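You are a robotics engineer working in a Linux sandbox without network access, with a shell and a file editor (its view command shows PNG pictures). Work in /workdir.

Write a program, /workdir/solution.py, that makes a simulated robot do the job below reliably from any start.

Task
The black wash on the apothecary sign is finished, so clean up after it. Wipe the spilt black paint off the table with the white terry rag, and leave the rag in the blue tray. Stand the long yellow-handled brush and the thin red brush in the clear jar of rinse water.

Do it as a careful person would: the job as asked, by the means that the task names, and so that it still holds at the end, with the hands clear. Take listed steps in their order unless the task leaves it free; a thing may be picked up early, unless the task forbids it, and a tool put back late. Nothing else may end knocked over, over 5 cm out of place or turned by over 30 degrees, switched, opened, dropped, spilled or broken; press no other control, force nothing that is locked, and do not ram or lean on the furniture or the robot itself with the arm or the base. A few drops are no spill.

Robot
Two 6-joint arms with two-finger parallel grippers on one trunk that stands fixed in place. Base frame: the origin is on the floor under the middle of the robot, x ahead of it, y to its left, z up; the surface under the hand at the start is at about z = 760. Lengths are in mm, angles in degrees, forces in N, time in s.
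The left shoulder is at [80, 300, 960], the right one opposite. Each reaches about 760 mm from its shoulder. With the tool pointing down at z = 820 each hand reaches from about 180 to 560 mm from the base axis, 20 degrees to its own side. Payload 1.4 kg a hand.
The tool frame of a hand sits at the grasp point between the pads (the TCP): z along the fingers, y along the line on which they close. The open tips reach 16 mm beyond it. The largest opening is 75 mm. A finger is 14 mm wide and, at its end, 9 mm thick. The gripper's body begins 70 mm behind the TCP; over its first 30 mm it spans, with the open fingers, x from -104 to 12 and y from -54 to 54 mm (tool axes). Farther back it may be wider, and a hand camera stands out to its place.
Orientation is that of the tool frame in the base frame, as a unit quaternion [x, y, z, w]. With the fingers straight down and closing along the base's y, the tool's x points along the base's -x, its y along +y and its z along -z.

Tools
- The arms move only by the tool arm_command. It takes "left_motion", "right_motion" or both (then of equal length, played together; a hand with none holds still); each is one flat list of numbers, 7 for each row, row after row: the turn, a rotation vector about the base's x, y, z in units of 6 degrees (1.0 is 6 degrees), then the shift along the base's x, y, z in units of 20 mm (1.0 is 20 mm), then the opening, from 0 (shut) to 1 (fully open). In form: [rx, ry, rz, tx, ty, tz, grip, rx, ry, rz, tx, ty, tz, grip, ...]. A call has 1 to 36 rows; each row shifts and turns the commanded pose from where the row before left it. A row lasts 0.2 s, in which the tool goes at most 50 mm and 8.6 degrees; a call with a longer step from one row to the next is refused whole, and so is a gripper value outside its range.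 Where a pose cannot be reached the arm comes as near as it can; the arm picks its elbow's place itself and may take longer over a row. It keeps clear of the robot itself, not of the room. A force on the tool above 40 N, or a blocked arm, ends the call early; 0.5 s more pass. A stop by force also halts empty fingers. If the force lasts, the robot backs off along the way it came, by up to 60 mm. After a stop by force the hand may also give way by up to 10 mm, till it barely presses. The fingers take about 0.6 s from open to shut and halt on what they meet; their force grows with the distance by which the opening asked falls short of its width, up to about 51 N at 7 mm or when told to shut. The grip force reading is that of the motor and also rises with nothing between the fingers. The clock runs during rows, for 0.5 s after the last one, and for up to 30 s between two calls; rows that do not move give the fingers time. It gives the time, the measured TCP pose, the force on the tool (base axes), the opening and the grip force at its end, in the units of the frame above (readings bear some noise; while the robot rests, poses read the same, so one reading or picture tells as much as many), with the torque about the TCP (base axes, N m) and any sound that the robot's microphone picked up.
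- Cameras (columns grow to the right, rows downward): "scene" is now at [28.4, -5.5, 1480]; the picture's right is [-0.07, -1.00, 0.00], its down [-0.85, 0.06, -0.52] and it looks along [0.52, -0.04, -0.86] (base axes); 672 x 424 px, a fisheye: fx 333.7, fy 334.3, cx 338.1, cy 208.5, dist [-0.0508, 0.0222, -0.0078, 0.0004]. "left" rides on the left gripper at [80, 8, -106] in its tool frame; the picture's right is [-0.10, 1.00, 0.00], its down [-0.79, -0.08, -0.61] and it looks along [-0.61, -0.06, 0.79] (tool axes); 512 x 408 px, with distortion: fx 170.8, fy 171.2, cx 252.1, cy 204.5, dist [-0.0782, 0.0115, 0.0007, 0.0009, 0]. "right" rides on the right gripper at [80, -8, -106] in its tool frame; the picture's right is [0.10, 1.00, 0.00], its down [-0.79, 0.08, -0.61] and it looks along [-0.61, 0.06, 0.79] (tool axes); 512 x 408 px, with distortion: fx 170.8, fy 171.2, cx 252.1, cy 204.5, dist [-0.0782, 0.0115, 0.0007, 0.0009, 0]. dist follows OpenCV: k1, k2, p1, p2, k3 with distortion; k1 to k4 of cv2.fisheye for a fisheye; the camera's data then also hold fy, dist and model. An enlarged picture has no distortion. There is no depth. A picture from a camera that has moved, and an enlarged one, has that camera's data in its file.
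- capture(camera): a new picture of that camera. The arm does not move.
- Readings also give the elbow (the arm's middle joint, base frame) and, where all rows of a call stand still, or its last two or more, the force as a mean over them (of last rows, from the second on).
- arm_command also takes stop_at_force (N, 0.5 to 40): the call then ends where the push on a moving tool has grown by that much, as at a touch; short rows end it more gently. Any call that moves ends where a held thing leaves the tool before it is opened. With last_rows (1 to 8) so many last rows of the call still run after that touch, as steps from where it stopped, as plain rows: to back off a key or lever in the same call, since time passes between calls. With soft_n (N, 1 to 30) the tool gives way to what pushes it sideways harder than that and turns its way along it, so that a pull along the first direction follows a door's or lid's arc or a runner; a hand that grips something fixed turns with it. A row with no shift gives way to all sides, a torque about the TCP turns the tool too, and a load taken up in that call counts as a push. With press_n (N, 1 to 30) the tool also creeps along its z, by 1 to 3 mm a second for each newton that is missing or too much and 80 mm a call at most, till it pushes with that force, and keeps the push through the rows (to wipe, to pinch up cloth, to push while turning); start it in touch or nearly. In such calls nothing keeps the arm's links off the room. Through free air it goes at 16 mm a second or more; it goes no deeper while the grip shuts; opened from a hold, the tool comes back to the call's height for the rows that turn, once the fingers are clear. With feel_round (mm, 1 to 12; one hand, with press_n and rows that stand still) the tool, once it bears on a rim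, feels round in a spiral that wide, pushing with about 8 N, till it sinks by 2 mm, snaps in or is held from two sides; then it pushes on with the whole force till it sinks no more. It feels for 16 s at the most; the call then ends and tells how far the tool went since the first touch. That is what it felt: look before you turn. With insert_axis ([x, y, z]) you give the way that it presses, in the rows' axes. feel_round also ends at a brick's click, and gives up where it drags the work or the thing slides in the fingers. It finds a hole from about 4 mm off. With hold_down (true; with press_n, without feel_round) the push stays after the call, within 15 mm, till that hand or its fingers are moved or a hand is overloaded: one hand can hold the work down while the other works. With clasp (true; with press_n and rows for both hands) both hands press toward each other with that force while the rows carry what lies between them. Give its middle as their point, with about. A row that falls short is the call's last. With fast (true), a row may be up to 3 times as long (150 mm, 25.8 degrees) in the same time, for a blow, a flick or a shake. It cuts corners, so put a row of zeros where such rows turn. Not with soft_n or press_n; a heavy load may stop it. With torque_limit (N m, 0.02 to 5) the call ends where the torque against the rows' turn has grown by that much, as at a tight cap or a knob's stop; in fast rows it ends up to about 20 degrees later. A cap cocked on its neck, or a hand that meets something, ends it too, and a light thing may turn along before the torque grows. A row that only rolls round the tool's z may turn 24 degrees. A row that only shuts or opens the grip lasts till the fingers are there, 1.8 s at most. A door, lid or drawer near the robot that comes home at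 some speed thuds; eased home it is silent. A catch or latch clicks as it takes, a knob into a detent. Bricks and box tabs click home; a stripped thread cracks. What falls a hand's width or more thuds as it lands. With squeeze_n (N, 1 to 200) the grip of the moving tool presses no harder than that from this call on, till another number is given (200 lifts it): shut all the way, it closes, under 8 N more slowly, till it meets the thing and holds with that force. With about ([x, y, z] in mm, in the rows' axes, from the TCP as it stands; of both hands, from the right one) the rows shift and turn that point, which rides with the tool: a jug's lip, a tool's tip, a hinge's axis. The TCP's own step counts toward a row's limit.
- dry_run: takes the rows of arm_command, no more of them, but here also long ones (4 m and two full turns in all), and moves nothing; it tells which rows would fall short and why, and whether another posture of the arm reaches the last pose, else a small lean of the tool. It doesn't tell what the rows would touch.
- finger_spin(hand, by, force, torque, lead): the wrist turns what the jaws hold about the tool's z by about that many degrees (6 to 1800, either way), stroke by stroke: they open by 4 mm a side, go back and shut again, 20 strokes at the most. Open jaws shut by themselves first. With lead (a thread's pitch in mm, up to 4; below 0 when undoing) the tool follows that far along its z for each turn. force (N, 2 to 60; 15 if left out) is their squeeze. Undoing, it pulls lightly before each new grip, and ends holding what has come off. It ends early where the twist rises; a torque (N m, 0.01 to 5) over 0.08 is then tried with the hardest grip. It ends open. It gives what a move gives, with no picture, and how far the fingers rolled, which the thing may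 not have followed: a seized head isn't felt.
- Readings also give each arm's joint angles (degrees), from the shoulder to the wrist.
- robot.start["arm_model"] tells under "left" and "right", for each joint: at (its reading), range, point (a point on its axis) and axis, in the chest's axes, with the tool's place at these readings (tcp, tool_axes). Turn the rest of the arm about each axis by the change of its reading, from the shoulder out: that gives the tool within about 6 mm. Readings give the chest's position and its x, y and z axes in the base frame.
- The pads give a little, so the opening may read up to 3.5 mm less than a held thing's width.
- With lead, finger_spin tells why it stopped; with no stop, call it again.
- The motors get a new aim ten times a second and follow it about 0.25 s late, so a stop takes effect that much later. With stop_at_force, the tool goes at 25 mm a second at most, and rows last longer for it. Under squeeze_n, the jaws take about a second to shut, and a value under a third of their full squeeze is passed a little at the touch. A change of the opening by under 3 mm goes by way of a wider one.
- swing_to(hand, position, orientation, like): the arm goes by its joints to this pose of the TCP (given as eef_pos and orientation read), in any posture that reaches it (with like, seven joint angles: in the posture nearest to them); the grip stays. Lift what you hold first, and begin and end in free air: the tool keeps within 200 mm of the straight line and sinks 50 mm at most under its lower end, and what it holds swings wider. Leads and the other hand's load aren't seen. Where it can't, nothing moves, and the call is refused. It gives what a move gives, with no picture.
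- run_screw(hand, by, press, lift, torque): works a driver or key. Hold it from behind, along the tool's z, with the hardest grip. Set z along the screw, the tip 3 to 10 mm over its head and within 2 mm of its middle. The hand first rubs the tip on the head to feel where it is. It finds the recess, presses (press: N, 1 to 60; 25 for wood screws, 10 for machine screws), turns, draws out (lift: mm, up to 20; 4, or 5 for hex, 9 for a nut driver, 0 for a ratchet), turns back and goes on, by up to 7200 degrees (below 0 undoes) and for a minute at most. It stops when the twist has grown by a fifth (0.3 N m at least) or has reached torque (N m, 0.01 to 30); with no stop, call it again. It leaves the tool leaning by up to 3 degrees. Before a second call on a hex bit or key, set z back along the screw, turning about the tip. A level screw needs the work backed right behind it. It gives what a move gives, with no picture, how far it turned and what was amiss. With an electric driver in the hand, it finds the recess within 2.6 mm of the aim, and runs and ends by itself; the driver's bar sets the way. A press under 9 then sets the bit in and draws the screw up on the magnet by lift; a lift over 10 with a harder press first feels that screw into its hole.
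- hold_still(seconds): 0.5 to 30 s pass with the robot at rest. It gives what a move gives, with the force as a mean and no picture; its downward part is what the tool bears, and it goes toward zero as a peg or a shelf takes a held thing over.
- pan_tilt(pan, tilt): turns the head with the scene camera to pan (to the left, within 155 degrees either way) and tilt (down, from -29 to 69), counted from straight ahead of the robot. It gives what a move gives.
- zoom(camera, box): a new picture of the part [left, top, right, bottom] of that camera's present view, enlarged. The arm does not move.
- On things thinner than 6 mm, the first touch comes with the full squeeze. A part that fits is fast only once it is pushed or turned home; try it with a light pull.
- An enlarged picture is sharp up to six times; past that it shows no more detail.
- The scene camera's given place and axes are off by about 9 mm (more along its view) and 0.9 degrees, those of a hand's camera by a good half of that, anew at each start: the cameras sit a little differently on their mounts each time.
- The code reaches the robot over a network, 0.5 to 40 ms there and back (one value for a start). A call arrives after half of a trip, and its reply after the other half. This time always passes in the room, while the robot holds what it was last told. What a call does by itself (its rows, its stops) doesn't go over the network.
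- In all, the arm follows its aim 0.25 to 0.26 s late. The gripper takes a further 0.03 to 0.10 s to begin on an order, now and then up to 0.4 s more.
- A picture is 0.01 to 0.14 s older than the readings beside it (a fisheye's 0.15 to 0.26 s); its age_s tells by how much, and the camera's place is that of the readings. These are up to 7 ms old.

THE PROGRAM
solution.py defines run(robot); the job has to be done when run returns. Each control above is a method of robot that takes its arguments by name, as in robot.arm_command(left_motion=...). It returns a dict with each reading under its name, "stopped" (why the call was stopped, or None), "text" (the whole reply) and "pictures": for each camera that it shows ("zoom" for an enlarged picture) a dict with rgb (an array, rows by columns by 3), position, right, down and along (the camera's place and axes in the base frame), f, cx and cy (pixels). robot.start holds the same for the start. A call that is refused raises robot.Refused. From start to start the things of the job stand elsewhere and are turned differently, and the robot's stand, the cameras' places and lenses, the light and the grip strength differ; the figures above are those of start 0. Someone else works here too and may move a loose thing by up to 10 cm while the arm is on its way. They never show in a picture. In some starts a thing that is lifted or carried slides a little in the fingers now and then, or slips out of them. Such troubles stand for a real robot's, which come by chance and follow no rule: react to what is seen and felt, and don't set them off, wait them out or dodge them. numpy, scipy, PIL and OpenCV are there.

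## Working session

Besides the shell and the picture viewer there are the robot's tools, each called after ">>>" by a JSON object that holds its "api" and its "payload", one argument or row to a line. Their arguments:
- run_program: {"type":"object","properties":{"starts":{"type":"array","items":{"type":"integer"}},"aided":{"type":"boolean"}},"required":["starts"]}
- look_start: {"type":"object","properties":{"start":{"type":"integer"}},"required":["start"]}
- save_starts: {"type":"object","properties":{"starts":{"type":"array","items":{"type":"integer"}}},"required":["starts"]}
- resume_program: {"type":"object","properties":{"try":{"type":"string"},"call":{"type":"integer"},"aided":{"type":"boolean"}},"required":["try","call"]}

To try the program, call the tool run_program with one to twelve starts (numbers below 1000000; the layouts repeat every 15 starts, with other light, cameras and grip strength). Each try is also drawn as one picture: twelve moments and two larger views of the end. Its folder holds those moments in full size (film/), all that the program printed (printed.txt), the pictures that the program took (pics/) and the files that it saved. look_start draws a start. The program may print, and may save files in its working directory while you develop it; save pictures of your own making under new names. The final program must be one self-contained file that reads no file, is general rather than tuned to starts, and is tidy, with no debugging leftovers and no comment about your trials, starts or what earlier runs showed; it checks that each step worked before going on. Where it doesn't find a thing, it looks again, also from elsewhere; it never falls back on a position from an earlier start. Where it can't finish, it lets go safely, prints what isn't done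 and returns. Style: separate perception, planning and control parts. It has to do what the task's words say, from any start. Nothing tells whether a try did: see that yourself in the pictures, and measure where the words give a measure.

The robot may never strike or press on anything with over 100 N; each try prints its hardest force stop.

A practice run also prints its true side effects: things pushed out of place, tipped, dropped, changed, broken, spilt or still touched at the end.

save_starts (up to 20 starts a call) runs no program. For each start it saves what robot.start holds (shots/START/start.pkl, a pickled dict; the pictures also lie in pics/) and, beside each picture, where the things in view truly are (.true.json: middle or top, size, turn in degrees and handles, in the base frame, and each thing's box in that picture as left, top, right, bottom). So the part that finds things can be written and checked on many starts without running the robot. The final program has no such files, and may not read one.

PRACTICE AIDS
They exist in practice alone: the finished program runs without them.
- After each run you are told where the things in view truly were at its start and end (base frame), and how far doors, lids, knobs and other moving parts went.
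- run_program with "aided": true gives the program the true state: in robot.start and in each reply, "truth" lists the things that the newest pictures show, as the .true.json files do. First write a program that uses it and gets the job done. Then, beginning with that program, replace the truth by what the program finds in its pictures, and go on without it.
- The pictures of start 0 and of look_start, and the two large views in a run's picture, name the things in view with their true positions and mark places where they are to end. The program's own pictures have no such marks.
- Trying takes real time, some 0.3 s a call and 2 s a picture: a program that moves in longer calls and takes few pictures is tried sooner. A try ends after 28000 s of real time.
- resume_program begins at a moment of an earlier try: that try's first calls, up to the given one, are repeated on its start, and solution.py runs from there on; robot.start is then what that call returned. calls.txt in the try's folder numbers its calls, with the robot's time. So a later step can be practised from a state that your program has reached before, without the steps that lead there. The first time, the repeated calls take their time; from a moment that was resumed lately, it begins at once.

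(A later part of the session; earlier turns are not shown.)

```bash
cd /workdir && cat parts/p3_planning.py
```

```text
# ======================================================================================
# Planning: hand poses and routes that keep clear of what is on the table
# ======================================================================================

CLUTTER_HEIGHT = 45.0
BRUSH_OPENING, RAG_OPENING, RAG_RELEASE = 34.0, 66.0, 48.0
RAG_LOAD = np.array([[0.0, 0.0, 45.0, 55.0]])
ENTRY_HEIGHT = JAR_HEIGHT + 50.0
# What laying a brush down and taking it anew costs over the poses that it needs, and a cost not worth trying.
RELAY_COST, HOPELESS = 1.5, 25.0

# The hand goes to hover first, and from there in a straight line to pose.
Move = namedtuple("Move", "hand hover pose cost")
NO_MOVE = Move(None, None, None, np.inf)
# Ways for a brush to lie on the table, and the cost of getting it from there into the jar.
Places = namedtuple("Places", "tips pointing cost")


def parked(hand):
    return np.array([85.0 * SIDE[hand], 10.0, 100.0, 62.0, 0.0, 0.0])


def shortfall(value, least, wanted):
    """A cost that is 0 from the wanted value up, 1 at the least one, and endless below."""
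    return np.where(value < least, np.inf, ramp(value, wanted, least) ** 2)


def cheapest(hand, hover, pose, cost):
    i = np.argmin(cost)
    return Move(hand, Pose(hover.p[i], hover.R[i]), Pose(pose.p[i], pose.R[i]), cost[i])


def displaced(move, shift):
    return move._replace(hover=shifted(move.hover, shift), pose=shifted(move.pose, shift))


def brush_load(brush, held):
    """Balls along a brush that is given in the tool frame."""
    centres = brush_points(brush, held)
    return np.c_[centres, np.full(len(centres), 8.0)]


class Table:
    """What is known of the table and the things on it, and how far balls in space are from them."""

    def __init__(self):
        self.eye = self.ground = self.spill = None
        self.mishaps = []  # hands and their joint angles where something went wrong, to be tried otherwise
        self.forget()

    def forget(self):
        """Drop what is known of the things that can move."""
        self.jar = self.tray = self.rag = None
        self.lying, self.standing = {}, {}

    def knows(self, thing):
        if isinstance(thing, Brush):
            return thing in self.lying or thing in self.standing
        return getattr(self, thing) is not None

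    def jar_gap(self, centres, radii):
        if self.jar is None:
            return np.full(centres.shape[:-1], np.inf)
        beside = np.linalg.norm(centres[..., :2] - self.jar[:2], axis=-1) - JAR_RADIUS
        above = centres[..., 2] - TABLE_Z - JAR_HEIGHT
        return np.hypot(np.maximum(beside, 0), np.maximum(above, 0)) + np.minimum(np.maximum(beside, above), 0) - radii

    def tray_gap(self, centres, radii):
        if self.tray is None:
            return np.full(centres.shape[:-1], np.inf)
        above = np.maximum(centres[..., 2] - TABLE_Z - TRAY_HEIGHT, 0)
        return np.hypot(beyond_walls(self.tray, centres), above) - radii

    def brush_gap(self, centres, radii):
        gaps = [segment_distance(centres, *brush_points(*item)[[0, -1]]) - 7 for item in self.standing.items()]
        return np.min(gaps + [np.full(centres.shape[:-1], np.inf)], axis=0) - radii

    def clutter_gap(self, centres, radii):
        beside = 0.0 if self.ground is None else self.ground.chart.read(self.ground.room, centres)
        return np.hypot(beside, np.maximum(centres[..., 2] - TABLE_Z - CLUTTER_HEIGHT, 0)) - radii

    def overhang(self, points):
        """How far the points are from lying well over the table."""
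        return np.maximum(50 - self.ground.chart.read(self.ground.inland, points), 0)

    def sight_gap(self, centres, radii, points):
        """For each of the points, how far the balls are from hiding it."""
        return np.array([(segment_distance(centres, self.eye, point) - radii).min(-1) for point in points])


def body_gap(hand, centres, radii):
    """The distance to the robot's own shoulder plate, its mast and the other arm's shoulder."""
    plate = np.linalg.norm(np.maximum(np.abs(centres - [0, 0, 900]) - [145, 405, 25], 0), axis=-1)
    plate = np.where(np.linalg.norm(centres - arm_base(hand), axis=-1) < 130, np.inf, plate)
    mast = segment_distance(centres, 900 * UP, 1500 * UP) - 50
    other = arm_base(hand) * [1, -1, 1]
    shoulder = segment_distance(centres, other, other + 260 * UP) - 70
    return np.minimum(plate, np.minimum(mast, shoulder)) - radii


def free_air(table, hand, centres, radii):
    """The least distance of the balls from anything that they could strike on their way."""
    gaps = [table.jar_gap(centres, radii), table.brush_gap(centres, radii), body_gap(hand, centres, radii),
            centres[..., 2] - TABLE_Z - CLUTTER_HEIGHT - radii]
    return np.min(gaps, axis=0).min(-1)


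def pose_cost(table, hand, poses, opening, load=None, touching=False, at_jar=False, sight=()):
    """How awkward each of the poses is; endless where the arm can't take it or would strike something."""
    q = inverse(hand, poses)
    cost = shortfall(joint_margin(q), 0, 16)
    usable = np.isfinite(cost)
    if not usable.any():
        return cost
    centres, radii = arm_balls(hand, q[usable], opening)
    height = (centres[..., 2] - TABLE_Z - radii)[:, FINGER_BALLS if touching else 0:]
    penalty = shortfall(height.min(1), 8, 35) + shortfall(body_gap(hand, centres, radii).min(1), 5, 40)
    penalty += 2 * shortfall(table.jar_gap(centres, radii).min(1), *((6, 25) if at_jar else (14, 50)))
    penalty += shortfall(table.brush_gap(centres, radii).min(1), 4, 30)
    penalty += shortfall(table.tray_gap(centres, radii).min(1), 2, 20)
    penalty += 1.5 * ramp(table.clutter_gap(centres, radii).min(1), 25, -10) ** 2
    for q_then in (q_then for hand_then, q_then in table.mishaps if hand_then == hand):
        penalty += ramp(np.abs(q[usable] - q_then).max(1), 14, 6)
    if len(sight):
        penalty += 3 * ramp(table.sight_gap(centres, radii, sight).min(0), 35, -10) ** 2
    if load is not None:
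        centres, radii = place_balls(Pose(poses.p[usable], poses.R[usable]), load)
        penalty += 0.5 * ramp(table.brush_gap(centres, radii).min(1), 20, -10) ** 2
        if not at_jar:
            penalty += shortfall(table.jar_gap(centres, radii).min(1), -8, 20)
    cost[usable] += penalty
    return cost


def plan_route(table, hand, start, goal, opening, load):
    """Corners in joint space between which the arm and its load stay clear; None if there are none."""

    def balls_and_gap(q):
        centres, radii = arm_balls(hand, q, opening, load)
        return centres, free_air(table, hand, centres, radii)

    end_balls, end_gaps = balls_and_gap(np.array([start, goal]))

    def judge(routes):
        share = np.linspace(0, 1, 24)[:, None]
        q = (routes[:, :-1, None] * (1 - share) + routes[:, 1:, None] * share).reshape(len(routes), -1, 6)
        centres, gap = balls_and_gap(q)
        wanted = np.full(gap.shape, 40.0)
        for balls, end_gap in zip(end_balls, end_gaps):
            wanted = np.minimum(wanted, end_gap - 2 + 0.25 * np.linalg.norm(centres - balls, axis=-1).max(-1))
        cost = np.linalg.norm(np.diff(centres, axis=1), axis=-1).max(-1).sum(1)
        if load is not None:
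            cost += 10 * table.overhang(centres[:, :, -len(load):].mean(2)).mean(1)
        lack = np.maximum(wanted - gap, 0).max(1)
        best = np.argmin(cost + 60 * lack)
        return routes[best], lack[best]

    best, lack = judge(np.array([[start, goal]]))
    random = np.random.default_rng(0)
    for corners, spread in ((1, 8), (1, 20), (2, 15), (2, 30), (2, 50)):
        if lack < 3:
            break
        share = np.sort(random.uniform(0, 1, (200, corners, 1)), axis=1)
        between = start + share * (goal - start) + random.normal(0, spread, (200, corners, 6))
        routes = np.concatenate([np.tile(start, (200, 1, 1)), np.clip(between, JOINT_LOW + 4, JOINT_HIGH - 4),
                                 np.tile(goal, (200, 1, 1))], axis=1)
        best, lack = min((best, lack), judge(routes), key=lambda judged: judged[1])
    return best if lack < 22 else None


def plan_wait(table, hand, q, opening, load, sight):
    """Joint angles at which the arm keeps its load over the table but hides few of the points."""
    base, raised = combinations(np.arange(-70, 71, 7), (0, 8, 16, 24))
    options = np.tile(q, (len(base), 1))
    options[:, 0], options[:, 1] = base, np.maximum(q[1] - raised, JOINT_LOW[1] + 4)
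    centres, radii = arm_balls(hand, options, opening, load)
    cost = 8 * ramp(free_air(table, hand, centres, radii), 35, -30)
    cost += 6 * np.mean(ramp(table.sight_gap(centres, radii, sight), 80, -10) ** 2, axis=0)
    cost += table.overhang(centres[:, -len(load):].mean(1)) / 25 + np.abs(options - q).sum(1) / 300
    return options[np.argmin(cost)]


def plan_lookouts(table, hand):
    """Joint angles at which the hand's camera looks down on the table from free air."""
    options = np.array([[base, 0.0, 92.0, 80.0, 0.0, 0.0] for base in SIDE[hand] * np.array([20, -35])])
    return options[free_air(table, hand, *arm_balls(hand, options, FULL_OPENING)) > 30]


def hand_down(facing, tilt, side=0.0):
    """Orientations with the fingers down, tipped toward the level direction facing and then about it."""
    z = -UP * np.cos(np.radians(tilt))[..., None] + facing * np.sin(np.radians(tilt))[..., None]
    y = np.cross(UP, facing) + 0 * z
    return turn(facing + 0 * z, side + 0 * tilt) @ np.stack([np.cross(y, z), y, z], -1)


def fingertips_at(points, R):
    return Pose(points - FINGER_TIP * R[..., 2], R)


def backed_off(poses, distance):
    return Pose(poses.p - distance * poses.R[..., 2], poses.R)


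def plan_pinch(table, hand):
    """Where to pinch the rag: near its middle and, if it lies spread out, with the fingers closing along it."""
    rag, steps = table.rag, np.arange(-24, 25, 12)
    sides = np.array([rag.axis, np.cross(UP, rag.axis)])
    spread_out = ramp(np.divide(*np.std(rag.points @ sides.T, axis=0)), 1.15, 1.6)
    facing, tilt, along, across = combinations(np.arange(0, 360, 10), np.arange(-16, 45, 4), steps, steps)
    R = hand_down(heading(azimuth(rag.axis) + facing), tilt)
    poses = fingertips_at(rag.middle + np.c_[along, across] @ sides + 6 * UP, R)
    hovers = backed_off(poses, 110)
    cost = (tilt / 60) ** 2 + (along ** 2 + across ** 2) / 22 ** 2
    cost += spread_out * (4 * np.cos(np.radians(facing)) ** 2 + (along / 18) ** 2)
    cost += 6 * ramp(table.tray_gap(*place_balls(poses, hand_balls(hand, RAG_OPENING))).min(1), 24, 4) ** 2
    cost += pose_cost(table, hand, poses, RAG_OPENING, touching=True) + pose_cost(table, hand, hovers, RAG_OPENING) / 2
    return cheapest(hand, hovers, poses, cost)


def rag_in_hand(rag, pose):
    """Where the middle of the rag will hang, in the tool frame, once it is pinched from this pose."""
    return (rag.middle - 14 * UP - pose.p) @ pose.R * [1, 0, 1]


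def plan_wipe(table, hand):
    """A Move that sets the rag on the middle of the spill, with room for strokes all round."""
    facing, tilt = combinations(np.arange(-180, 180, 10), np.arange(0, 46, 4))
    poses = fingertips_at(table.spill.middle + 10 * UP, hand_down(heading(facing), tilt))
    hovers = backed_off(shifted(poses, 30 * UP), 80)
    cost = (tilt / 50) ** 2 + pose_cost(table, hand, hovers, 10.0, RAG_LOAD) / 2
    for shift in 45 * heading(np.arange(0, 360, 45.0)):
        cost += pose_cost(table, hand, shifted(poses, shift), 10.0, RAG_LOAD, touching=True) / 4
    return cheapest(hand, hovers, poses, cost)


def plan_zigzag(table, stain, way, margin):
    """The corners of strokes over the stain and a margin round it; they stop short of other things."""
    sides = np.array([way, np.cross(UP, way)])
    half = np.minimum(np.abs((stain.points - stain.middle) @ sides.T).max(0) + margin, 50) + (6, 0)
    lanes = np.linspace(-1, 1, int(half[1] / 3.5) + 2)
    ends = half * np.c_[(-1) ** np.arange(len(lanes)) * np.sqrt(1 - 0.6 * lanes ** 2), lanes] @ sides
    points = stain.middle + np.linspace(0.05, 1, 20)[:, None, None] * ends
    room = np.minimum(table.ground.chart.read(table.ground.room, points) + 15, table.tray_gap(points, 0))
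    return stain.middle + ends * np.cumprod(room > min(40, room[0].min() - 8), axis=0).mean(0)[:, None]


def plan_strokes(table, stain, rounds_done):
    """Two zigzags, as shifts from the spill's middle: a close one to take up the paint, and a wider one across it.

    Paint left on one side of the spill shows that the hand works off to the other, so they move toward that side.
    """
    origin = table.spill.middle - min(0.3 + 0.4 * rounds_done, 1.4) * (stain.middle - table.spill.middle)
    margin = 14.0 + 4 * rounds_done
    return [plan_zigzag(table, stain, stain.axis, margin - 8) - origin,
            plan_zigzag(table, stain, np.cross(UP, stain.axis), margin) - origin]


def plan_stow(table, hand, middle):
    """Where to set the rag, its middle given in the tool frame, in the tray; its halves fall along the tray."""
    half_turn, twist, tilt = combinations((90, 270), np.arange(-90, 90, 7.5), np.arange(-20, 46, 3))
    R = hand_down(heading(azimuth(table.tray.axis) + half_turn + twist), tilt)
    poses = fingertips_at(table.tray.middle - (R @ (middle - FINGER_TIP * UP)) * [1, 1, 0] + 32 * UP, R)
    hovers = shifted(poses, 100 * UP)
    cost = 1.5 * np.sin(np.radians(twist)) ** 2 + (tilt / 40) ** 2
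    cost += pose_cost(table, hand, poses, RAG_RELEASE, touching=True) + pose_cost(table, hand, hovers, 10.0, RAG_LOAD)
    return cheapest(hand, hovers, poses, cost)


def grasp_poses(tips, pointing, hold, flip, tilt, side):
    """Poses astride lying brushes, so far from their tips, with the fingertips on the table.

    The fingers are tipped toward the bristles by tilt and across the brush by side. The hand's camera is over
    the handle's end where flip is 1, and over the bristles where it is -1.
    """
    R = hand_down(flip * pointing, flip * tilt + 0 * side, side)
    places = tips - hold * pointing + 0 * R[..., 2]
    return fingertips_at(places + (places[:, 2:] - TABLE_Z) / -R[:, 2, 2:] * R[..., 2], R)


def plan_grasps(table, brush, stick):
    """The ways of taking the lying brush, the easiest first."""
    side, moves = np.linspace(-brush.side_tilt, brush.side_tilt, 9), []
    for hand, hold, flip, tilt in product(HANDS, brush.holds, (1, -1), brush.tilts):
        poses = grasp_poses(stick.tip, stick.pointing, hold, flip, tilt, side)
        hovers = backed_off(poses, 55)
        cost = 1.5 * (side / brush.side_tilt) ** 2 + (tilt / 35) ** 2 + ((hold - brush.holds[0]) / 60) ** 2
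        cost += pose_cost(table, hand, poses, BRUSH_OPENING, touching=True)
        moves.append(cheapest(hand, hovers, poses, cost + pose_cost(table, hand, hovers, BRUSH_OPENING) / 2))
    return sorted((move for move in moves if move.cost < HOPELESS), key=lambda move: move.cost)


def plan_stand(table, hand, brush, held, now=None):
    """How to lower a brush, given in the tool frame, through the jar's mouth to its floor."""
    spin, lean, veer, drop = combinations(np.arange(0, 360, 12), (8, 14), (-90, -45, 0, 45, 90, 180), brush.drops)
    way = heading(spin + veer)
    pointing = -UP * np.cos(np.radians(lean))[:, None] - way * np.sin(np.radians(lean))[:, None]

    def frame(first, second):
        second = unit(second - dot(first, second)[..., None] * first)
        return np.stack([first, second, np.cross(first, second)], -1)

    R = frame(pointing, heading(spin)) @ frame(held.pointing, UP).T
    foot = table.jar + (JAR_FLOOR + drop)[:, None] * UP - way * (55 * np.tan(np.radians(lean)))[:, None]
    poses = Pose(foot - R @ held.tip, R)
    hovers = Pose(table.jar + ENTRY_HEIGHT * UP - R @ held.tip, R)
    sight = [table.jar + (ENTRY_HEIGHT + height) * UP for height in (0, 50, 100)]
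    load = brush_load(brush, held)
    cost = (drop / 25) ** 2 + (veer / 180) ** 2 + 0.2 * (lean / 14) ** 2
    # Seen from the side, the hand hides little and any pivoting of the brush shows.
    away = unit((table.jar - table.eye) * [1, 1, 0])
    cost += 1.2 * (heading(spin) @ away) ** 2
    if not table.standing:
        # The first brush is to lean away from the robot, out of the way of the hand that brings the second.
        cost += 0.8 * (1 - way @ away)
    if now is not None:
        cost += np.linalg.norm(rotation_vector(R @ now.R.T), axis=-1) / 30
    cost += pose_cost(table, hand, poses, brush.release, load, at_jar=True)
    cost += pose_cost(table, hand, hovers, 10.0, load, at_jar=True, sight=sight)
    cost += pose_cost(table, hand, plan_withdrawal(poses), brush.release, at_jar=True) / 2
    return cheapest(hand, hovers, poses, cost)


def plan_withdrawal(poses):
    return shifted(backed_off(poses, 65), 20 * UP)


def resting_places(table, brush):
    """Where the brush could lie in plain view on the bare table."""
    x, y, bearing = combinations(np.arange(260, 601, 30), np.arange(-480, 481, 30), np.arange(0, 360, 15))
    pointing = heading(bearing)
    tips = np.c_[x, y, np.full(len(x), TABLE_Z + brush.lying_height)] + 0.5 * brush.length * pointing
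    points = tips[:, None] - np.linspace(0, brush.length, 12)[:, None] * pointing[:, None]
    rooms = [table.ground.chart.read(room, points) for room in (table.ground.room, table.ground.inland)]
    rooms += [table.jar_gap(points + share * (table.eye - points), 0) for share in (0, 0.08, 0.16)]
    rooms += [segment_distance(points, *brush_points(other, stick)[[0, -1]]) - 15
              for other, stick in table.lying.items() if other is not brush]
    if table.rag is not None:
        rooms.append(np.linalg.norm(points - table.rag.middle, axis=-1) - 90)
    cost = shortfall(np.min(rooms, axis=0).min(1), 18, 55)
    tips, pointing, cost = (values[np.isfinite(cost)] for values in (tips, pointing, cost))
    onward = np.full(len(tips), HOPELESS)
    for hand, flip, tilt in product(HANDS, (1, -1), (0, 12)) if table.jar is not None and len(tips) else ():
        poses = grasp_poses(tips, pointing, brush.holds[0], flip, tilt, np.zeros(len(tips)))
        held = in_tool_frame(Stick(tips[0], pointing[0], 1.0, 1.0), Pose(poses.p[0], poses.R[0]))
        grasp = pose_cost(table, hand, poses, BRUSH_OPENING, touching=True)
        grasp += pose_cost(table, hand, backed_off(poses, 55), BRUSH_OPENING) / 2 + (tilt / 35) ** 2
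        onward = np.minimum(onward, grasp + plan_stand(table, hand, brush, held).cost)
    return Places(tips, pointing, cost + onward + RELAY_COST)


def plan_lay(table, hand, brush, held, places):
    """How to lay a brush, given in the tool frame, on the best of the places."""
    if not len(places.tips):
        return NO_MOVE
    flip, tilt = -np.sign(held.pointing[0]), np.degrees(np.arcsin(held.pointing[2]))
    poses = grasp_poses(places.tips, places.pointing, dot(held.tip, held.pointing), flip, tilt, 0 * places.cost)
    hovers = shifted(poses, 70 * UP)
    cost = places.cost + pose_cost(table, hand, poses, BRUSH_OPENING, touching=True)
    return cheapest(hand, hovers, poses, cost + pose_cost(table, hand, hovers, 10.0, brush_load(brush, held)) / 2)


def plan_brush(table, brush, stick):
    """The grasp that gets a lying brush into the jar most easily, and where to lay it down first, if need be."""
    grasps = plan_grasps(table, brush, stick)
    best, relay, least = NO_MOVE, None, HOPELESS
    for grasp in grasps:
        if grasp.cost < least:
            cost = grasp.cost + plan_stand(table, grasp.hand, brush, in_tool_frame(stick, grasp.pose)).cost
            if cost < least:
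                best, least = grasp, cost
    if grasps and grasps[0].cost + RELAY_COST < least:
        places = resting_places(table, brush)
        for grasp in grasps[:12]:
            lay = plan_lay(table, grasp.hand, brush, in_tool_frame(stick, grasp.pose), places)
            if grasp.cost + lay.cost < least:
                best, relay, least = grasp, lay, grasp.cost + lay.cost
    return best, relay
```

```bash
cd /workdir && cat parts/p4_control.py parts/p5_job.py
```

```text
# ======================================================================================
# Control: moving the arms and taking pictures
# ======================================================================================

EMPTY_WIDTH = 1.2


class Setback(Exception):
    """Something went other than planned, so it is time to look again."""


class NotFound(Setback):
    """A thing or a way wasn't found; that goes better with the hands empty."""


def between(a, b, share):
    twist = rotation_vector(b.R @ a.R.T)
    return Pose(a.p + share * (b.p - a.p), turn(twist, share * np.linalg.norm(twist)) @ a.R)


def apart(a, b, mm, degrees):
    """The distance between two poses, in steps of so many millimetres or degrees."""
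    return max(np.linalg.norm(b.p - a.p) / mm, np.linalg.norm(rotation_vector(b.R @ a.R.T)) / degrees)


class Arm:
    """One arm.

    aim is the pose it was last told, and pose is where its soft joints have got to. held is what the hand
    holds, and in_hand where that is in the tool frame. way_out is the pose in free air to back out to.
    """

    ROWS_PER_CALL = 36

    def __init__(self, robot, hand):
        self.robot, self.hand = robot, hand
        self.note(robot.start)
        self.aim, self.opening = self.pose, min(self.width, FULL_OPENING)
        self.held = self.in_hand = self.last_held = None
        self.way_out = forward(hand, self.joints - [0, 12, 0, 0, 0, 0])

    def note(self, reply):
        position, orientation = reply[f"{self.hand}_eef_pos"], reply[f"{self.hand}_orientation"]
        self.pose = Pose(np.array(position, float), Rotation.from_quat(orientation).as_matrix())
        self.width = reply[f"{self.hand}_gripper_width"]

    @property
    def joints(self):
        return inverse(self.hand, self.pose, stretch=True)

    @property
    def load(self):
        if self.held is None:
            return None
        return RAG_LOAD if self.held == "rag" else brush_load(self.held, self.in_hand)

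    def follow(self, poses):
        """Play one row for each pose."""
        for first in range(0, len(poses), self.ROWS_PER_CALL):
            rows, aim = [], self.aim
            for pose in poses[first:first + self.ROWS_PER_CALL]:
                rows += [*rotation_vector(pose.R @ aim.R.T) / 6, *(pose.p - aim.p) / 20, self.opening / FULL_OPENING]
                aim = pose
            reply = self.robot.arm_command(**{f"{self.hand}_motion": [float(value) for value in rows]})
            self.note(reply)
            self.aim = self.pose if reply["stopped"] else aim
            if self.held is not None and self.width < EMPTY_WIDTH:
                lost, self.held = self.held, None
                raise Setback(f"the {lost} slipped out of the {self.hand} hand")
            if reply["stopped"]:
                raise Setback(reply["stopped"])

    def glide(self, *corners, mm=15.0):
        """Straight lines through the poses, at so many millimetres a row."""
        poses = [self.aim]
        for corner in corners:
            start, count = poses[-1], int(apart(poses[-1], corner, mm, 5.0)) + 1
            poses += [between(start, corner, (i + 1) / count) for i in range(count)]
        self.follow(poses[1:])

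    def travel(self, table, goal, slack=18.0):
        """Go to these joint angles by a route that keeps clear of everything.

        Ending farther off than the joints' slack explains means that rows fell short, so the aim is set anew.
        """
        start = inverse(self.hand, self.aim, stretch=True)
        route = plan_route(table, self.hand, start, goal, max(self.opening, self.width), self.load)
        if route is None:
            raise Setback(f"there is no clear way for the {self.hand} arm")
        self.way_out = None
        mm, degrees = (40.0, 7.5) if self.held is None else (28.0, 6.0)
        poses = []
        for a, b in zip(route, route[1:]):
            fine = forward(self.hand, np.linspace(a, b, 21))
            pace = max(apart(Pose(*u), Pose(*v), mm, degrees) for u, v in zip(zip(*fine), list(zip(*fine))[1:]))
            count = int(max(20 * pace, np.abs(b - a).max() / degrees)) + 1
            poses += [Pose(*pose) for pose in zip(*forward(self.hand, np.linspace(a, b, count + 1)[1:]))]
        self.follow(poses + poses[-1:])
        if apart(self.pose, self.aim, slack, slack / 3) > 1:
            self.aim = self.pose
            self.glide(poses[-1])

    def park(self, table):
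        if np.abs(self.joints - parked(self.hand)).max() > 8:
            self.travel(table, parked(self.hand), slack=7.0)

    def corrected(self, target, gain=1.0):
        """The aim that makes up for how far the hand is from the target."""
        twist = rotation_vector(target.R @ self.pose.R.T)
        return Pose(self.aim.p + gain * (target.p - self.pose.p), turn(twist, gain * np.linalg.norm(twist)) @ self.aim.R)

    def reach(self, target, mm=15.0):
        """Go straight to the target, and make up for the joints' give, except in height."""
        self.glide(target, mm=mm)
        for _ in range(2):
            level = Pose(np.r_[target.p[:2], self.pose.p[2]], target.R)
            if apart(self.pose, level, 4.0, 2.5) > 1:
                self.glide(self.corrected(level))

    def lower(self, target, beyond, patience=1):
        """Sink toward the target, and up to so far beyond it, till so many steps in a row find the hand held up."""
        step, stalls = 7.0, 0
        while self.pose.p[2] > target.p[2] - beyond + 2 and stalls < patience and self.pose.p[2] - self.aim.p[2] < 40:
            height = self.pose.p[2]
            aim = self.corrected(Pose(np.r_[target.p[:2], height], target.R), 0.5)
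            self.follow([shifted(aim, -step * UP)])
            stalls = stalls + 1 if height - self.pose.p[2] < 0.4 * step else 0

    def touch_down(self, target):
        """Set the fingertips on the table, and take the push off them so that they can slide on it."""
        self.lower(target, 16)
        if self.pose.p[2] > target.p[2] + 7:
            self.lower(target, 16)
        self.follow([shifted(self.aim, 6 * UP)])

    def rub(self, corners):
        """Stroke to and fro, aiming past each corner by as much as the hand last trailed at that end."""
        trails = [np.zeros(3), np.zeros(3)]
        for corner in corners:
            self.glide(shifted(corner, trails[-2]))
            trail = (self.aim.p - self.pose.p) * [1, 1, 0]
            trails.append(unit(trail) * min(np.linalg.norm(trail), 40))

    def grip(self, thing, widest, sink=0.0):
        """Shut the fingers, sinking meanwhile; they open again unless they meet something as thin as the thing."""
        before, self.opening = self.opening, 0.0
        try:
            self.follow([shifted(self.aim, -share * sink * UP) for share in (0.5, 1, 1, 1, 1)])
            if not EMPTY_WIDTH < self.width < widest:
                raise Setback(f"the fingers missed the {thing}")
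        except Setback:
            self.let_go(before)
            raise
        self.held = self.last_held = thing

    def let_go(self, opening):
        self.held = self.last_held = None
        self.opening = opening
        self.follow([self.aim] * 4)

    def back_out(self):
        """Rise off whatever the hand touches, and go straight to the way out."""
        if self.way_out is not None:
            goal, self.way_out = self.way_out, None
            rise = np.clip(goal.p[2] - self.aim.p[2], 0, max(self.pose.p[2] - self.aim.p[2], 0) + 20)
            self.glide(*([shifted(self.aim, rise * UP)] if self.pose.p[2] < TABLE_Z + 80 else []), goal, mm=10.0)


class Eyes:
    """Pictures in which the parts that the robot hides are marked."""

    def __init__(self, robot, arms):
        self.robot, self.arms, self.view = robot, arms, None

    def hide_arms(self, picture, loads=True, but=None):
        for arm in self.arms:
            if arm is not but:
                centres, radii = arm_balls(arm.hand, arm.joints, arm.width, arm.load if loads else None)
                picture.hide_balls(centres, radii + 10)
            if arm.held == "rag":
                picture.hide_balls([arm.pose.p - 40 * UP], [85.0])
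        return picture

    def turn_head(self, pan, tilt):
        self.robot.pan_tilt(pan=pan, tilt=tilt)
        self.robot.hold_still(seconds=0.5)

    def overview(self):
        self.view = self.hide_arms(Picture(self.robot.capture(camera="scene")["pictures"]["scene"]))
        return self.view

    def close_up(self, points, border, loads=True):
        """An enlarged picture of the points and of so many pixels round them."""
        uv = self.view.project(np.asarray(points))
        side = min(np.ptp(uv, axis=0).max() + 2 * border, self.view.size.min())
        corner = np.clip((uv.min(0) + uv.max(0) - side) / 2, 0, self.view.size - side)
        box = [int(value) for value in (*corner, *(corner + side))]
        return self.hide_arms(Picture(self.robot.zoom(camera="scene", box=box)["pictures"]["zoom"]), loads)

    def table_views(self):
        """Enlarged pictures of the table's left and right half."""
        self.overview()
        corners = np.array([on_table((x, y)) for x in (200, 760) for y in (-40, 600)])
        return [self.close_up(corners * [1, side, 1], 10) for side in (1, -1)]

    def hand_view(self, arm):
        picture = Picture(self.robot.capture(camera=arm.hand)["pictures"][arm.hand])
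        for side in (1, -1):
            tip = [(x, side * (arm.width / 2 + y), FINGER_TIP + 3) for x in (-12, 11) for y in (-4, 13)]
            root = [(x, side * (arm.width / 2 + y), -75) for x in (-80, 14) for y in (-4, 26)]
            picture.hide(arm.pose.p + np.array(tip + root) @ arm.pose.R.T, 2)
        body = np.array(list(product((-104, 16), (-58, 58), (-66, -100))))
        picture.hide(arm.pose.p + body @ arm.pose.R.T, 2)
        return self.hide_arms(picture, but=arm)


# ======================================================================================
# The job: keeping track of the table
# ======================================================================================

WORK_MIDDLE, WORK_HALF = np.array([470.0, 20.0]), np.array([350.0, 680.0])
HEAD_TURNS = [(0.0, 58.0), (16.0, 48.0), (-16.0, 52.0)]
SURE_MATCH = 0.925


class Lookout:
    """Keeps what is known of the table up to date."""

    def __init__(self, robot, arms, table):
        self.arms, self.table, self.eyes = arms, table, Eyes(robot, arms)
        self.reference = self.first_ground = self.rag_left_at = None
        self.lifted, self.alarms, self.glimpses = [], {}, {}
        self.eyes.turn_head(*HEAD_TURNS[0])

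    def step_aside(self, arm, places, radius):
        """Move an arm that holds something out of the view of these places."""
        sight = np.concatenate([place + radius * heading(np.arange(0, 360, 60.0)) for place in places])
        arm.travel(self.table, plan_wait(self.table, arm.hand, arm.joints, arm.width, arm.load, sight))

    def clear_view(self):
        table = self.table
        for arm in self.arms:
            if arm.held is not None:
                places = [table.jar, table.tray.middle if table.tray and arm.held == "rag" else None]
                self.step_aside(arm, [on_table(WORK_MIDDLE) if p is None else p for p in places], 80)
            else:
                arm.park(table)

    def locate_jar(self, pictures):
        """Find the jar and the brushes that stand in it; nothing changes where it isn't seen."""
        table = self.table
        for guess in jar_guesses(pictures, WORK_MIDDLE, WORK_HALF):
            view = self.eyes.close_up([guess, guess + JAR_HEIGHT * UP], 40)
            jar = fit_jar(view, guess)
            if jar is not None:
                table.standing = {b: s._replace(tip=s.tip + jar - table.jar) for b, s in table.standing.items()}
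                table.jar = jar
                self.look_into_jar(view, BRUSHES)
                return

    def look_into_jar(self, picture, brushes):
        for brush in brushes:
            if brush in self.lifted and all(arm.held is not brush for arm in self.arms):
                if stick := find_standing_brush(picture, brush, self.table.jar):
                    self.table.standing[brush] = stick

    def take_stock(self, pictures):
        """Find in the pictures whatever isn't known yet."""
        table, area, held = self.table, (pictures, WORK_MIDDLE, WORK_HALF), [arm.held for arm in self.arms]
        unknown = [brush for brush in BRUSHES if not table.knows(brush) and brush not in held]
        if table.jar is None:
            self.locate_jar(pictures)
        else:
            for picture in pictures:
                self.look_into_jar(picture, unknown)
        table.tray = table.tray or find_tray(*area)
        table.spill = table.spill or find_spill(*area, table.jar)
        if table.rag is None and "rag" not in held:
            table.rag = table.tray and find_rag_at_tray(pictures, table.tray, table.jar)
            table.rag = table.rag or find_rag(*area, table.jar, self.rag_left_at, self.first_ground)
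        for brush in unknown:
            lying, standing = find_lying_brush(*area, brush, table.jar), table.standing.get(brush)
            if lying and lying.match > max(standing.match + 0.02 if standing else 0, SURE_MATCH):
                table.lying[brush] = lying
                table.standing.pop(brush, None)
            elif lying:
                self.glimpses.setdefault(brush, lying)

    def survey(self):
        """Look over the whole table afresh."""
        table = self.table
        self.clear_view()
        table.forget()
        self.glimpses.clear()
        pictures = self.eyes.table_views()
        self.reference, table.eye = self.eyes.view, self.eyes.view.eye
        self.take_stock(pictures)
        flat = [brush_points(*item) for item in table.lying.items()] + [p.points for p in (table.spill, table.rag) if p]
        table.ground = map_ground(pictures, WORK_MIDDLE, WORK_HALF, table.jar, np.concatenate(flat + [np.zeros((0, 3))]))
        self.first_ground = self.first_ground or table.ground

    def other_views(self):
        """Pictures of the table with the head turned, and then from the free hands."""
        for head_turn in HEAD_TURNS[1:]:
            self.eyes.turn_head(*head_turn)
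            yield self.eyes.table_views()
        for arm in self.arms:
            for q in plan_lookouts(self.table, arm.hand) if all(a.held is None for a in self.arms) else ():
                arm.travel(self.table, q)
                pictures = [self.eyes.hand_view(arm)]
                arm.park(self.table)
                yield pictures

    def require(self, *things):
        """Make sure that the things are known: look from elsewhere, and at last settle for a doubtful glimpse."""
        table = self.table
        if all(map(table.knows, things)):
            return
        try:
            for pictures in self.other_views():
                self.take_stock(pictures)
                if all(map(table.knows, things)):
                    return
        finally:
            self.eyes.turn_head(*HEAD_TURNS[0])
            self.reference = self.eyes.overview()
        for thing in (thing for thing in things if not table.knows(thing)):
            if thing not in self.glimpses:
                raise NotFound(f"the {thing} isn't to be seen")
            table.lying[thing] = self.glimpses[thing]

    def expect_unmoved(self, *things):
        """Compare with the last survey; an alarm isn't raised twice over a thing that proved to be in its place."""
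        view = self.eyes.overview()
        for thing in filter(self.table.knows, things):
            points = outline(self.table, thing)
            proved = np.linalg.norm(points.mean(0) - self.alarms.get(thing, np.inf)) < 5
            if not proved and has_moved(self.reference, view, points):
                self.alarms[thing] = points.mean(0)
                raise Setback(f"the {thing} has moved")

    def look_at_hold(self, arm):
        points = np.r_[brush_points(arm.held, in_base_frame(arm.in_hand, arm.pose)), [self.table.jar]]
        return find_carried_brush(self.eyes.close_up(points, 30, loads=False), arm.held, arm.in_hand, arm.pose)

    def look_at_spill(self, arm):
        spill = self.table.spill
        self.step_aside(arm, [spill.middle], 55)
        return find_residue(self.eyes.close_up(spill.points, 35), spill)


# ======================================================================================
# The job: its steps
# ======================================================================================

TRIES_PER_STEP, MOST_ROUNDS, CLOSING_ROUNDS = 7, 36, 4

Step = namedtuple("Step", "words thing is_done do")


class Job:
    def __init__(self, robot):
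        self.robot, self.table = robot, Table()
        self.arms = {hand: Arm(robot, hand) for hand in HANDS}
        self.lookout = Lookout(robot, list(self.arms.values()), self.table)
        self.wiped, self.wipings, self.missed_pinches, self.stowings = False, 0, 0, 0
        self.residue = self.last_hover = None
        self.steps = [Step("wipe the spilt paint off the table", "rag", lambda: self.wiped, self.wipe),
                      Step("leave the rag in the tray", "rag", self.is_stowed, self.stow_rag)]
        self.steps += [Step(f"stand the {brush} in the jar", brush, partial(self.is_standing, brush),
                            partial(self.put_in_jar, brush)) for brush in BRUSHES]

    def is_stowed(self):
        """The oftener the rag has been set in the tray, the less neatly it need lie there."""
        leeway = 5.0 * max(self.stowings - 1, 0)
        return self.busy_arm("rag") is None and is_in_tray(self.table.rag, self.table.tray, leeway)

    def is_standing(self, brush):
        return brush in self.table.standing

    def busy_arm(self, thing=None):
        return next((arm for arm in self.arms.values() if arm.held is not None and thing in (None, arm.held)), None)

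    def work(self):
        """Take the first unfinished step, over and over, till each is done or has had its tries."""
        tries, in_doubt, put_down = Counter(), True, False
        for rounds_left in range(MOST_ROUNDS, 0, -1):
            try:
                if in_doubt:
                    self.recover()
                if in_doubt or self.busy_arm() is None:
                    self.lookout.survey()
                in_doubt, arm = False, self.busy_arm()
                steps = [step for step in self.steps if not step.is_done() and tries[step.words] < TRIES_PER_STEP]
                step = steps[0] if steps and rounds_left > CLOSING_ROUNDS else None
                if arm is not None and (put_down or step is None or step.thing != arm.held):
                    self.lay_down(arm)
                elif step is None:
                    return
                else:
                    tries[step.words] += 1
                    step.do()
                put_down = False
            except (Setback, self.robot.Refused) as trouble:
                print(f"Looking again: {trouble}")
                in_doubt, put_down = True, isinstance(trouble, NotFound)

    def recover(self):
        """Back out into free air, and see where the jar is before going any farther."""
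        if self.last_hover is not None:
            self.table.mishaps.append(self.last_hover)
            self.last_hover = None
        for arm in self.arms.values():
            if arm.last_held == "rag":
                self.lookout.rag_left_at, arm.last_held = arm.pose.p, arm.held
            arm.back_out()
        self.lookout.locate_jar(self.lookout.eyes.table_views())

    def approach(self, move, opening=None):
        if move.cost == np.inf:
            raise NotFound("no hand can get there")
        arm = self.arms[move.hand]
        if opening is not None:
            arm.opening = opening
        self.last_hover = (move.hand, inverse(move.hand, move.hover))
        arm.travel(self.table, self.last_hover[1])
        arm.way_out = move.hover
        return arm

    def lay_down(self, arm, move=None):
        """Lay what the hand holds on the bare table."""
        if arm.held == "rag":
            move = plan_wipe(self.table, arm.hand)
            self.lookout.rag_left_at = self.table.spill.middle
        elif move is None:
            move = plan_lay(self.table, arm.hand, arm.held, arm.in_hand, resting_places(self.table, arm.held))
        self.approach(move)
        self.lookout.expect_unmoved("jar", "tray")
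        arm.glide(shifted(move.pose, 25 * UP), mm=10.0)
        arm.touch_down(move.pose)
        arm.let_go(BRUSH_OPENING)
        arm.back_out()

    # ---------------------------------------------------------------- the rag

    def aligned_with_tray(self, arm, move):
        """The move, shifted by as much as the hand's camera and the head's disagree on the tray's place."""
        seen = find_tray_below(self.lookout.eyes.hand_view(arm), self.table.tray)
        if seen is not None:
            move = displaced(move, seen.middle - self.table.tray.middle)
            arm.way_out = move.hover
            arm.glide(move.hover)
        return move

    def take_rag(self):
        self.lookout.require("rag")
        move = min((plan_pinch(self.table, hand) for hand in HANDS), key=lambda option: option.cost)
        arm = self.approach(move, RAG_OPENING)
        self.lookout.expect_unmoved("rag", "jar")
        arm.in_hand = rag_in_hand(self.table.rag, move.pose)
        if self.table.tray_gap(self.table.rag.middle, 0) < 70:
            move = self.aligned_with_tray(arm, move)
        arm.glide(shifted(move.pose, 30 * UP))
        self.missed_pinches += 1
        arm.lower(move.pose, 16, patience=1 + self.missed_pinches)
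        arm.grip("rag", 45.0)
        self.missed_pinches, self.table.rag = 0, None
        arm.back_out()
        return arm

    def wipe(self):
        """One round of strokes over what is left of the paint, wider each time, and a look at the result."""
        self.lookout.require("jar", "spill")
        arm = self.busy_arm("rag") or self.take_rag()
        move = plan_wipe(self.table, arm.hand)
        self.approach(move)
        self.lookout.expect_unmoved("jar", "tray")
        arm.glide(shifted(move.pose, 30 * UP))
        arm.lower(move.pose, 18, patience=2)
        pressed = Pose(np.r_[move.pose.p[:2], arm.aim.p[2]], arm.aim.R)
        for zigzag in plan_strokes(self.table, self.residue or self.table.spill, self.wipings):
            arm.rub([shifted(pressed, corner) for corner in zigzag])
        arm.glide(pressed)
        self.wipings += 1
        arm.back_out()
        self.residue = self.lookout.look_at_spill(arm)
        self.wiped = self.residue is None

    def stow_rag(self):
        self.lookout.require("jar", "tray")
        if self.is_stowed():
            return
        arm = self.busy_arm("rag") or self.take_rag()
        move = plan_stow(self.table, arm.hand, arm.in_hand)
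        self.approach(move)
        self.lookout.expect_unmoved("jar", "tray")
        move = self.aligned_with_tray(arm, move)
        arm.reach(shifted(move.pose, 45 * UP), mm=10.0)
        arm.lower(move.pose, 0)
        arm.let_go(RAG_RELEASE)
        self.stowings += 1
        self.lookout.rag_left_at = arm.pose.p
        arm.back_out()

    # ---------------------------------------------------------------- the brushes

    def put_in_jar(self, brush):
        arm, relay = self.busy_arm(brush), None
        self.lookout.require("jar", *([brush] if arm is None else []))
        if self.is_standing(brush):
            return
        if arm is None:
            move, relay = plan_brush(self.table, brush, self.table.lying[brush])
            arm = self.take_brush(brush, move)
        if relay is None:
            self.stand_brush(arm)
        else:
            self.lay_down(arm, relay)

    def take_brush(self, brush, move):
        stick = self.table.lying[brush]
        arm = self.approach(move, BRUSH_OPENING)
        self.lookout.expect_unmoved(brush, "jar")
        place = stick.tip + dot(move.pose.p - stick.tip, stick.pointing) * stick.pointing
        handle = find_handle(self.lookout.eyes.hand_view(arm), brush, stick, place)
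        if handle is None:
            raise Setback(f"the {brush} isn't under the hand")
        swivel = turn(UP, azimuth(handle[1]) - azimuth(stick.pointing))
        grasp = Pose(handle[0] + swivel @ (move.pose.p - place), swivel @ move.pose.R)
        arm.way_out = shifted(backed_off(grasp, 55), 20 * UP)
        arm.glide(shifted(grasp, 35 * UP), shifted(grasp, 20 * UP))
        arm.touch_down(grasp)
        arm.in_hand = in_tool_frame(stick, move.pose)
        arm.grip(brush, 16.0, sink=BRUSH_OPENING / 2 * abs(grasp.R[2, 1]))
        del self.table.lying[brush]
        self.lookout.lifted.append(brush)
        arm.back_out()
        return arm

    def hold_over_jar(self, arm):
        """Bring the brush upright over the jar, see how it is held, and return the Move that stands it inside."""
        brush = arm.held
        move = plan_stand(self.table, arm.hand, brush, arm.in_hand)
        for _ in range(3):
            self.approach(move)
            held = self.lookout.look_at_hold(arm)
            if held is None:
                raise NotFound(f"the {brush} isn't seen in the hand")
            arm.in_hand = held
            move = plan_stand(self.table, arm.hand, brush, held, arm.pose)
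            if move.cost < np.inf and apart(arm.pose, move.hover, 60.0, 20.0) < 1:
                return move
        raise NotFound(f"the {brush} doesn't keep still in the hand")

    def stand_brush(self, arm):
        brush, jar = arm.held, self.table.jar
        move = self.hold_over_jar(arm)
        self.lookout.expect_unmoved("jar")
        arm.way_out = move.hover
        arm.reach(move.hover)
        arm.glide(between(move.hover, move.pose, 0.4), mm=10.0)
        self.lookout.expect_unmoved("jar")
        held = self.lookout.look_at_hold(arm) or arm.in_hand
        if np.linalg.norm((in_base_frame(held, arm.pose).tip - jar)[:2]) > JAR_RIM_RADIUS - 4:
            arm.in_hand = held
            raise Setback(f"the {brush} has missed the jar's mouth")
        arm.reach(between(move.hover, move.pose, 0.8), mm=10.0)
        arm.lower(move.pose, 0)
        arm.let_go(brush.release)
        self.table.standing[brush] = in_base_frame(arm.in_hand, move.pose)
        arm.way_out = plan_withdrawal(arm.aim)
        arm.back_out()


def run(robot):
    job = Job(robot)
    job.work()
    undone = [step.words for step in job.steps if not step.is_done()]
    print("Not done: " + "; ".join(undone) + "." if undone else "All done.")
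```

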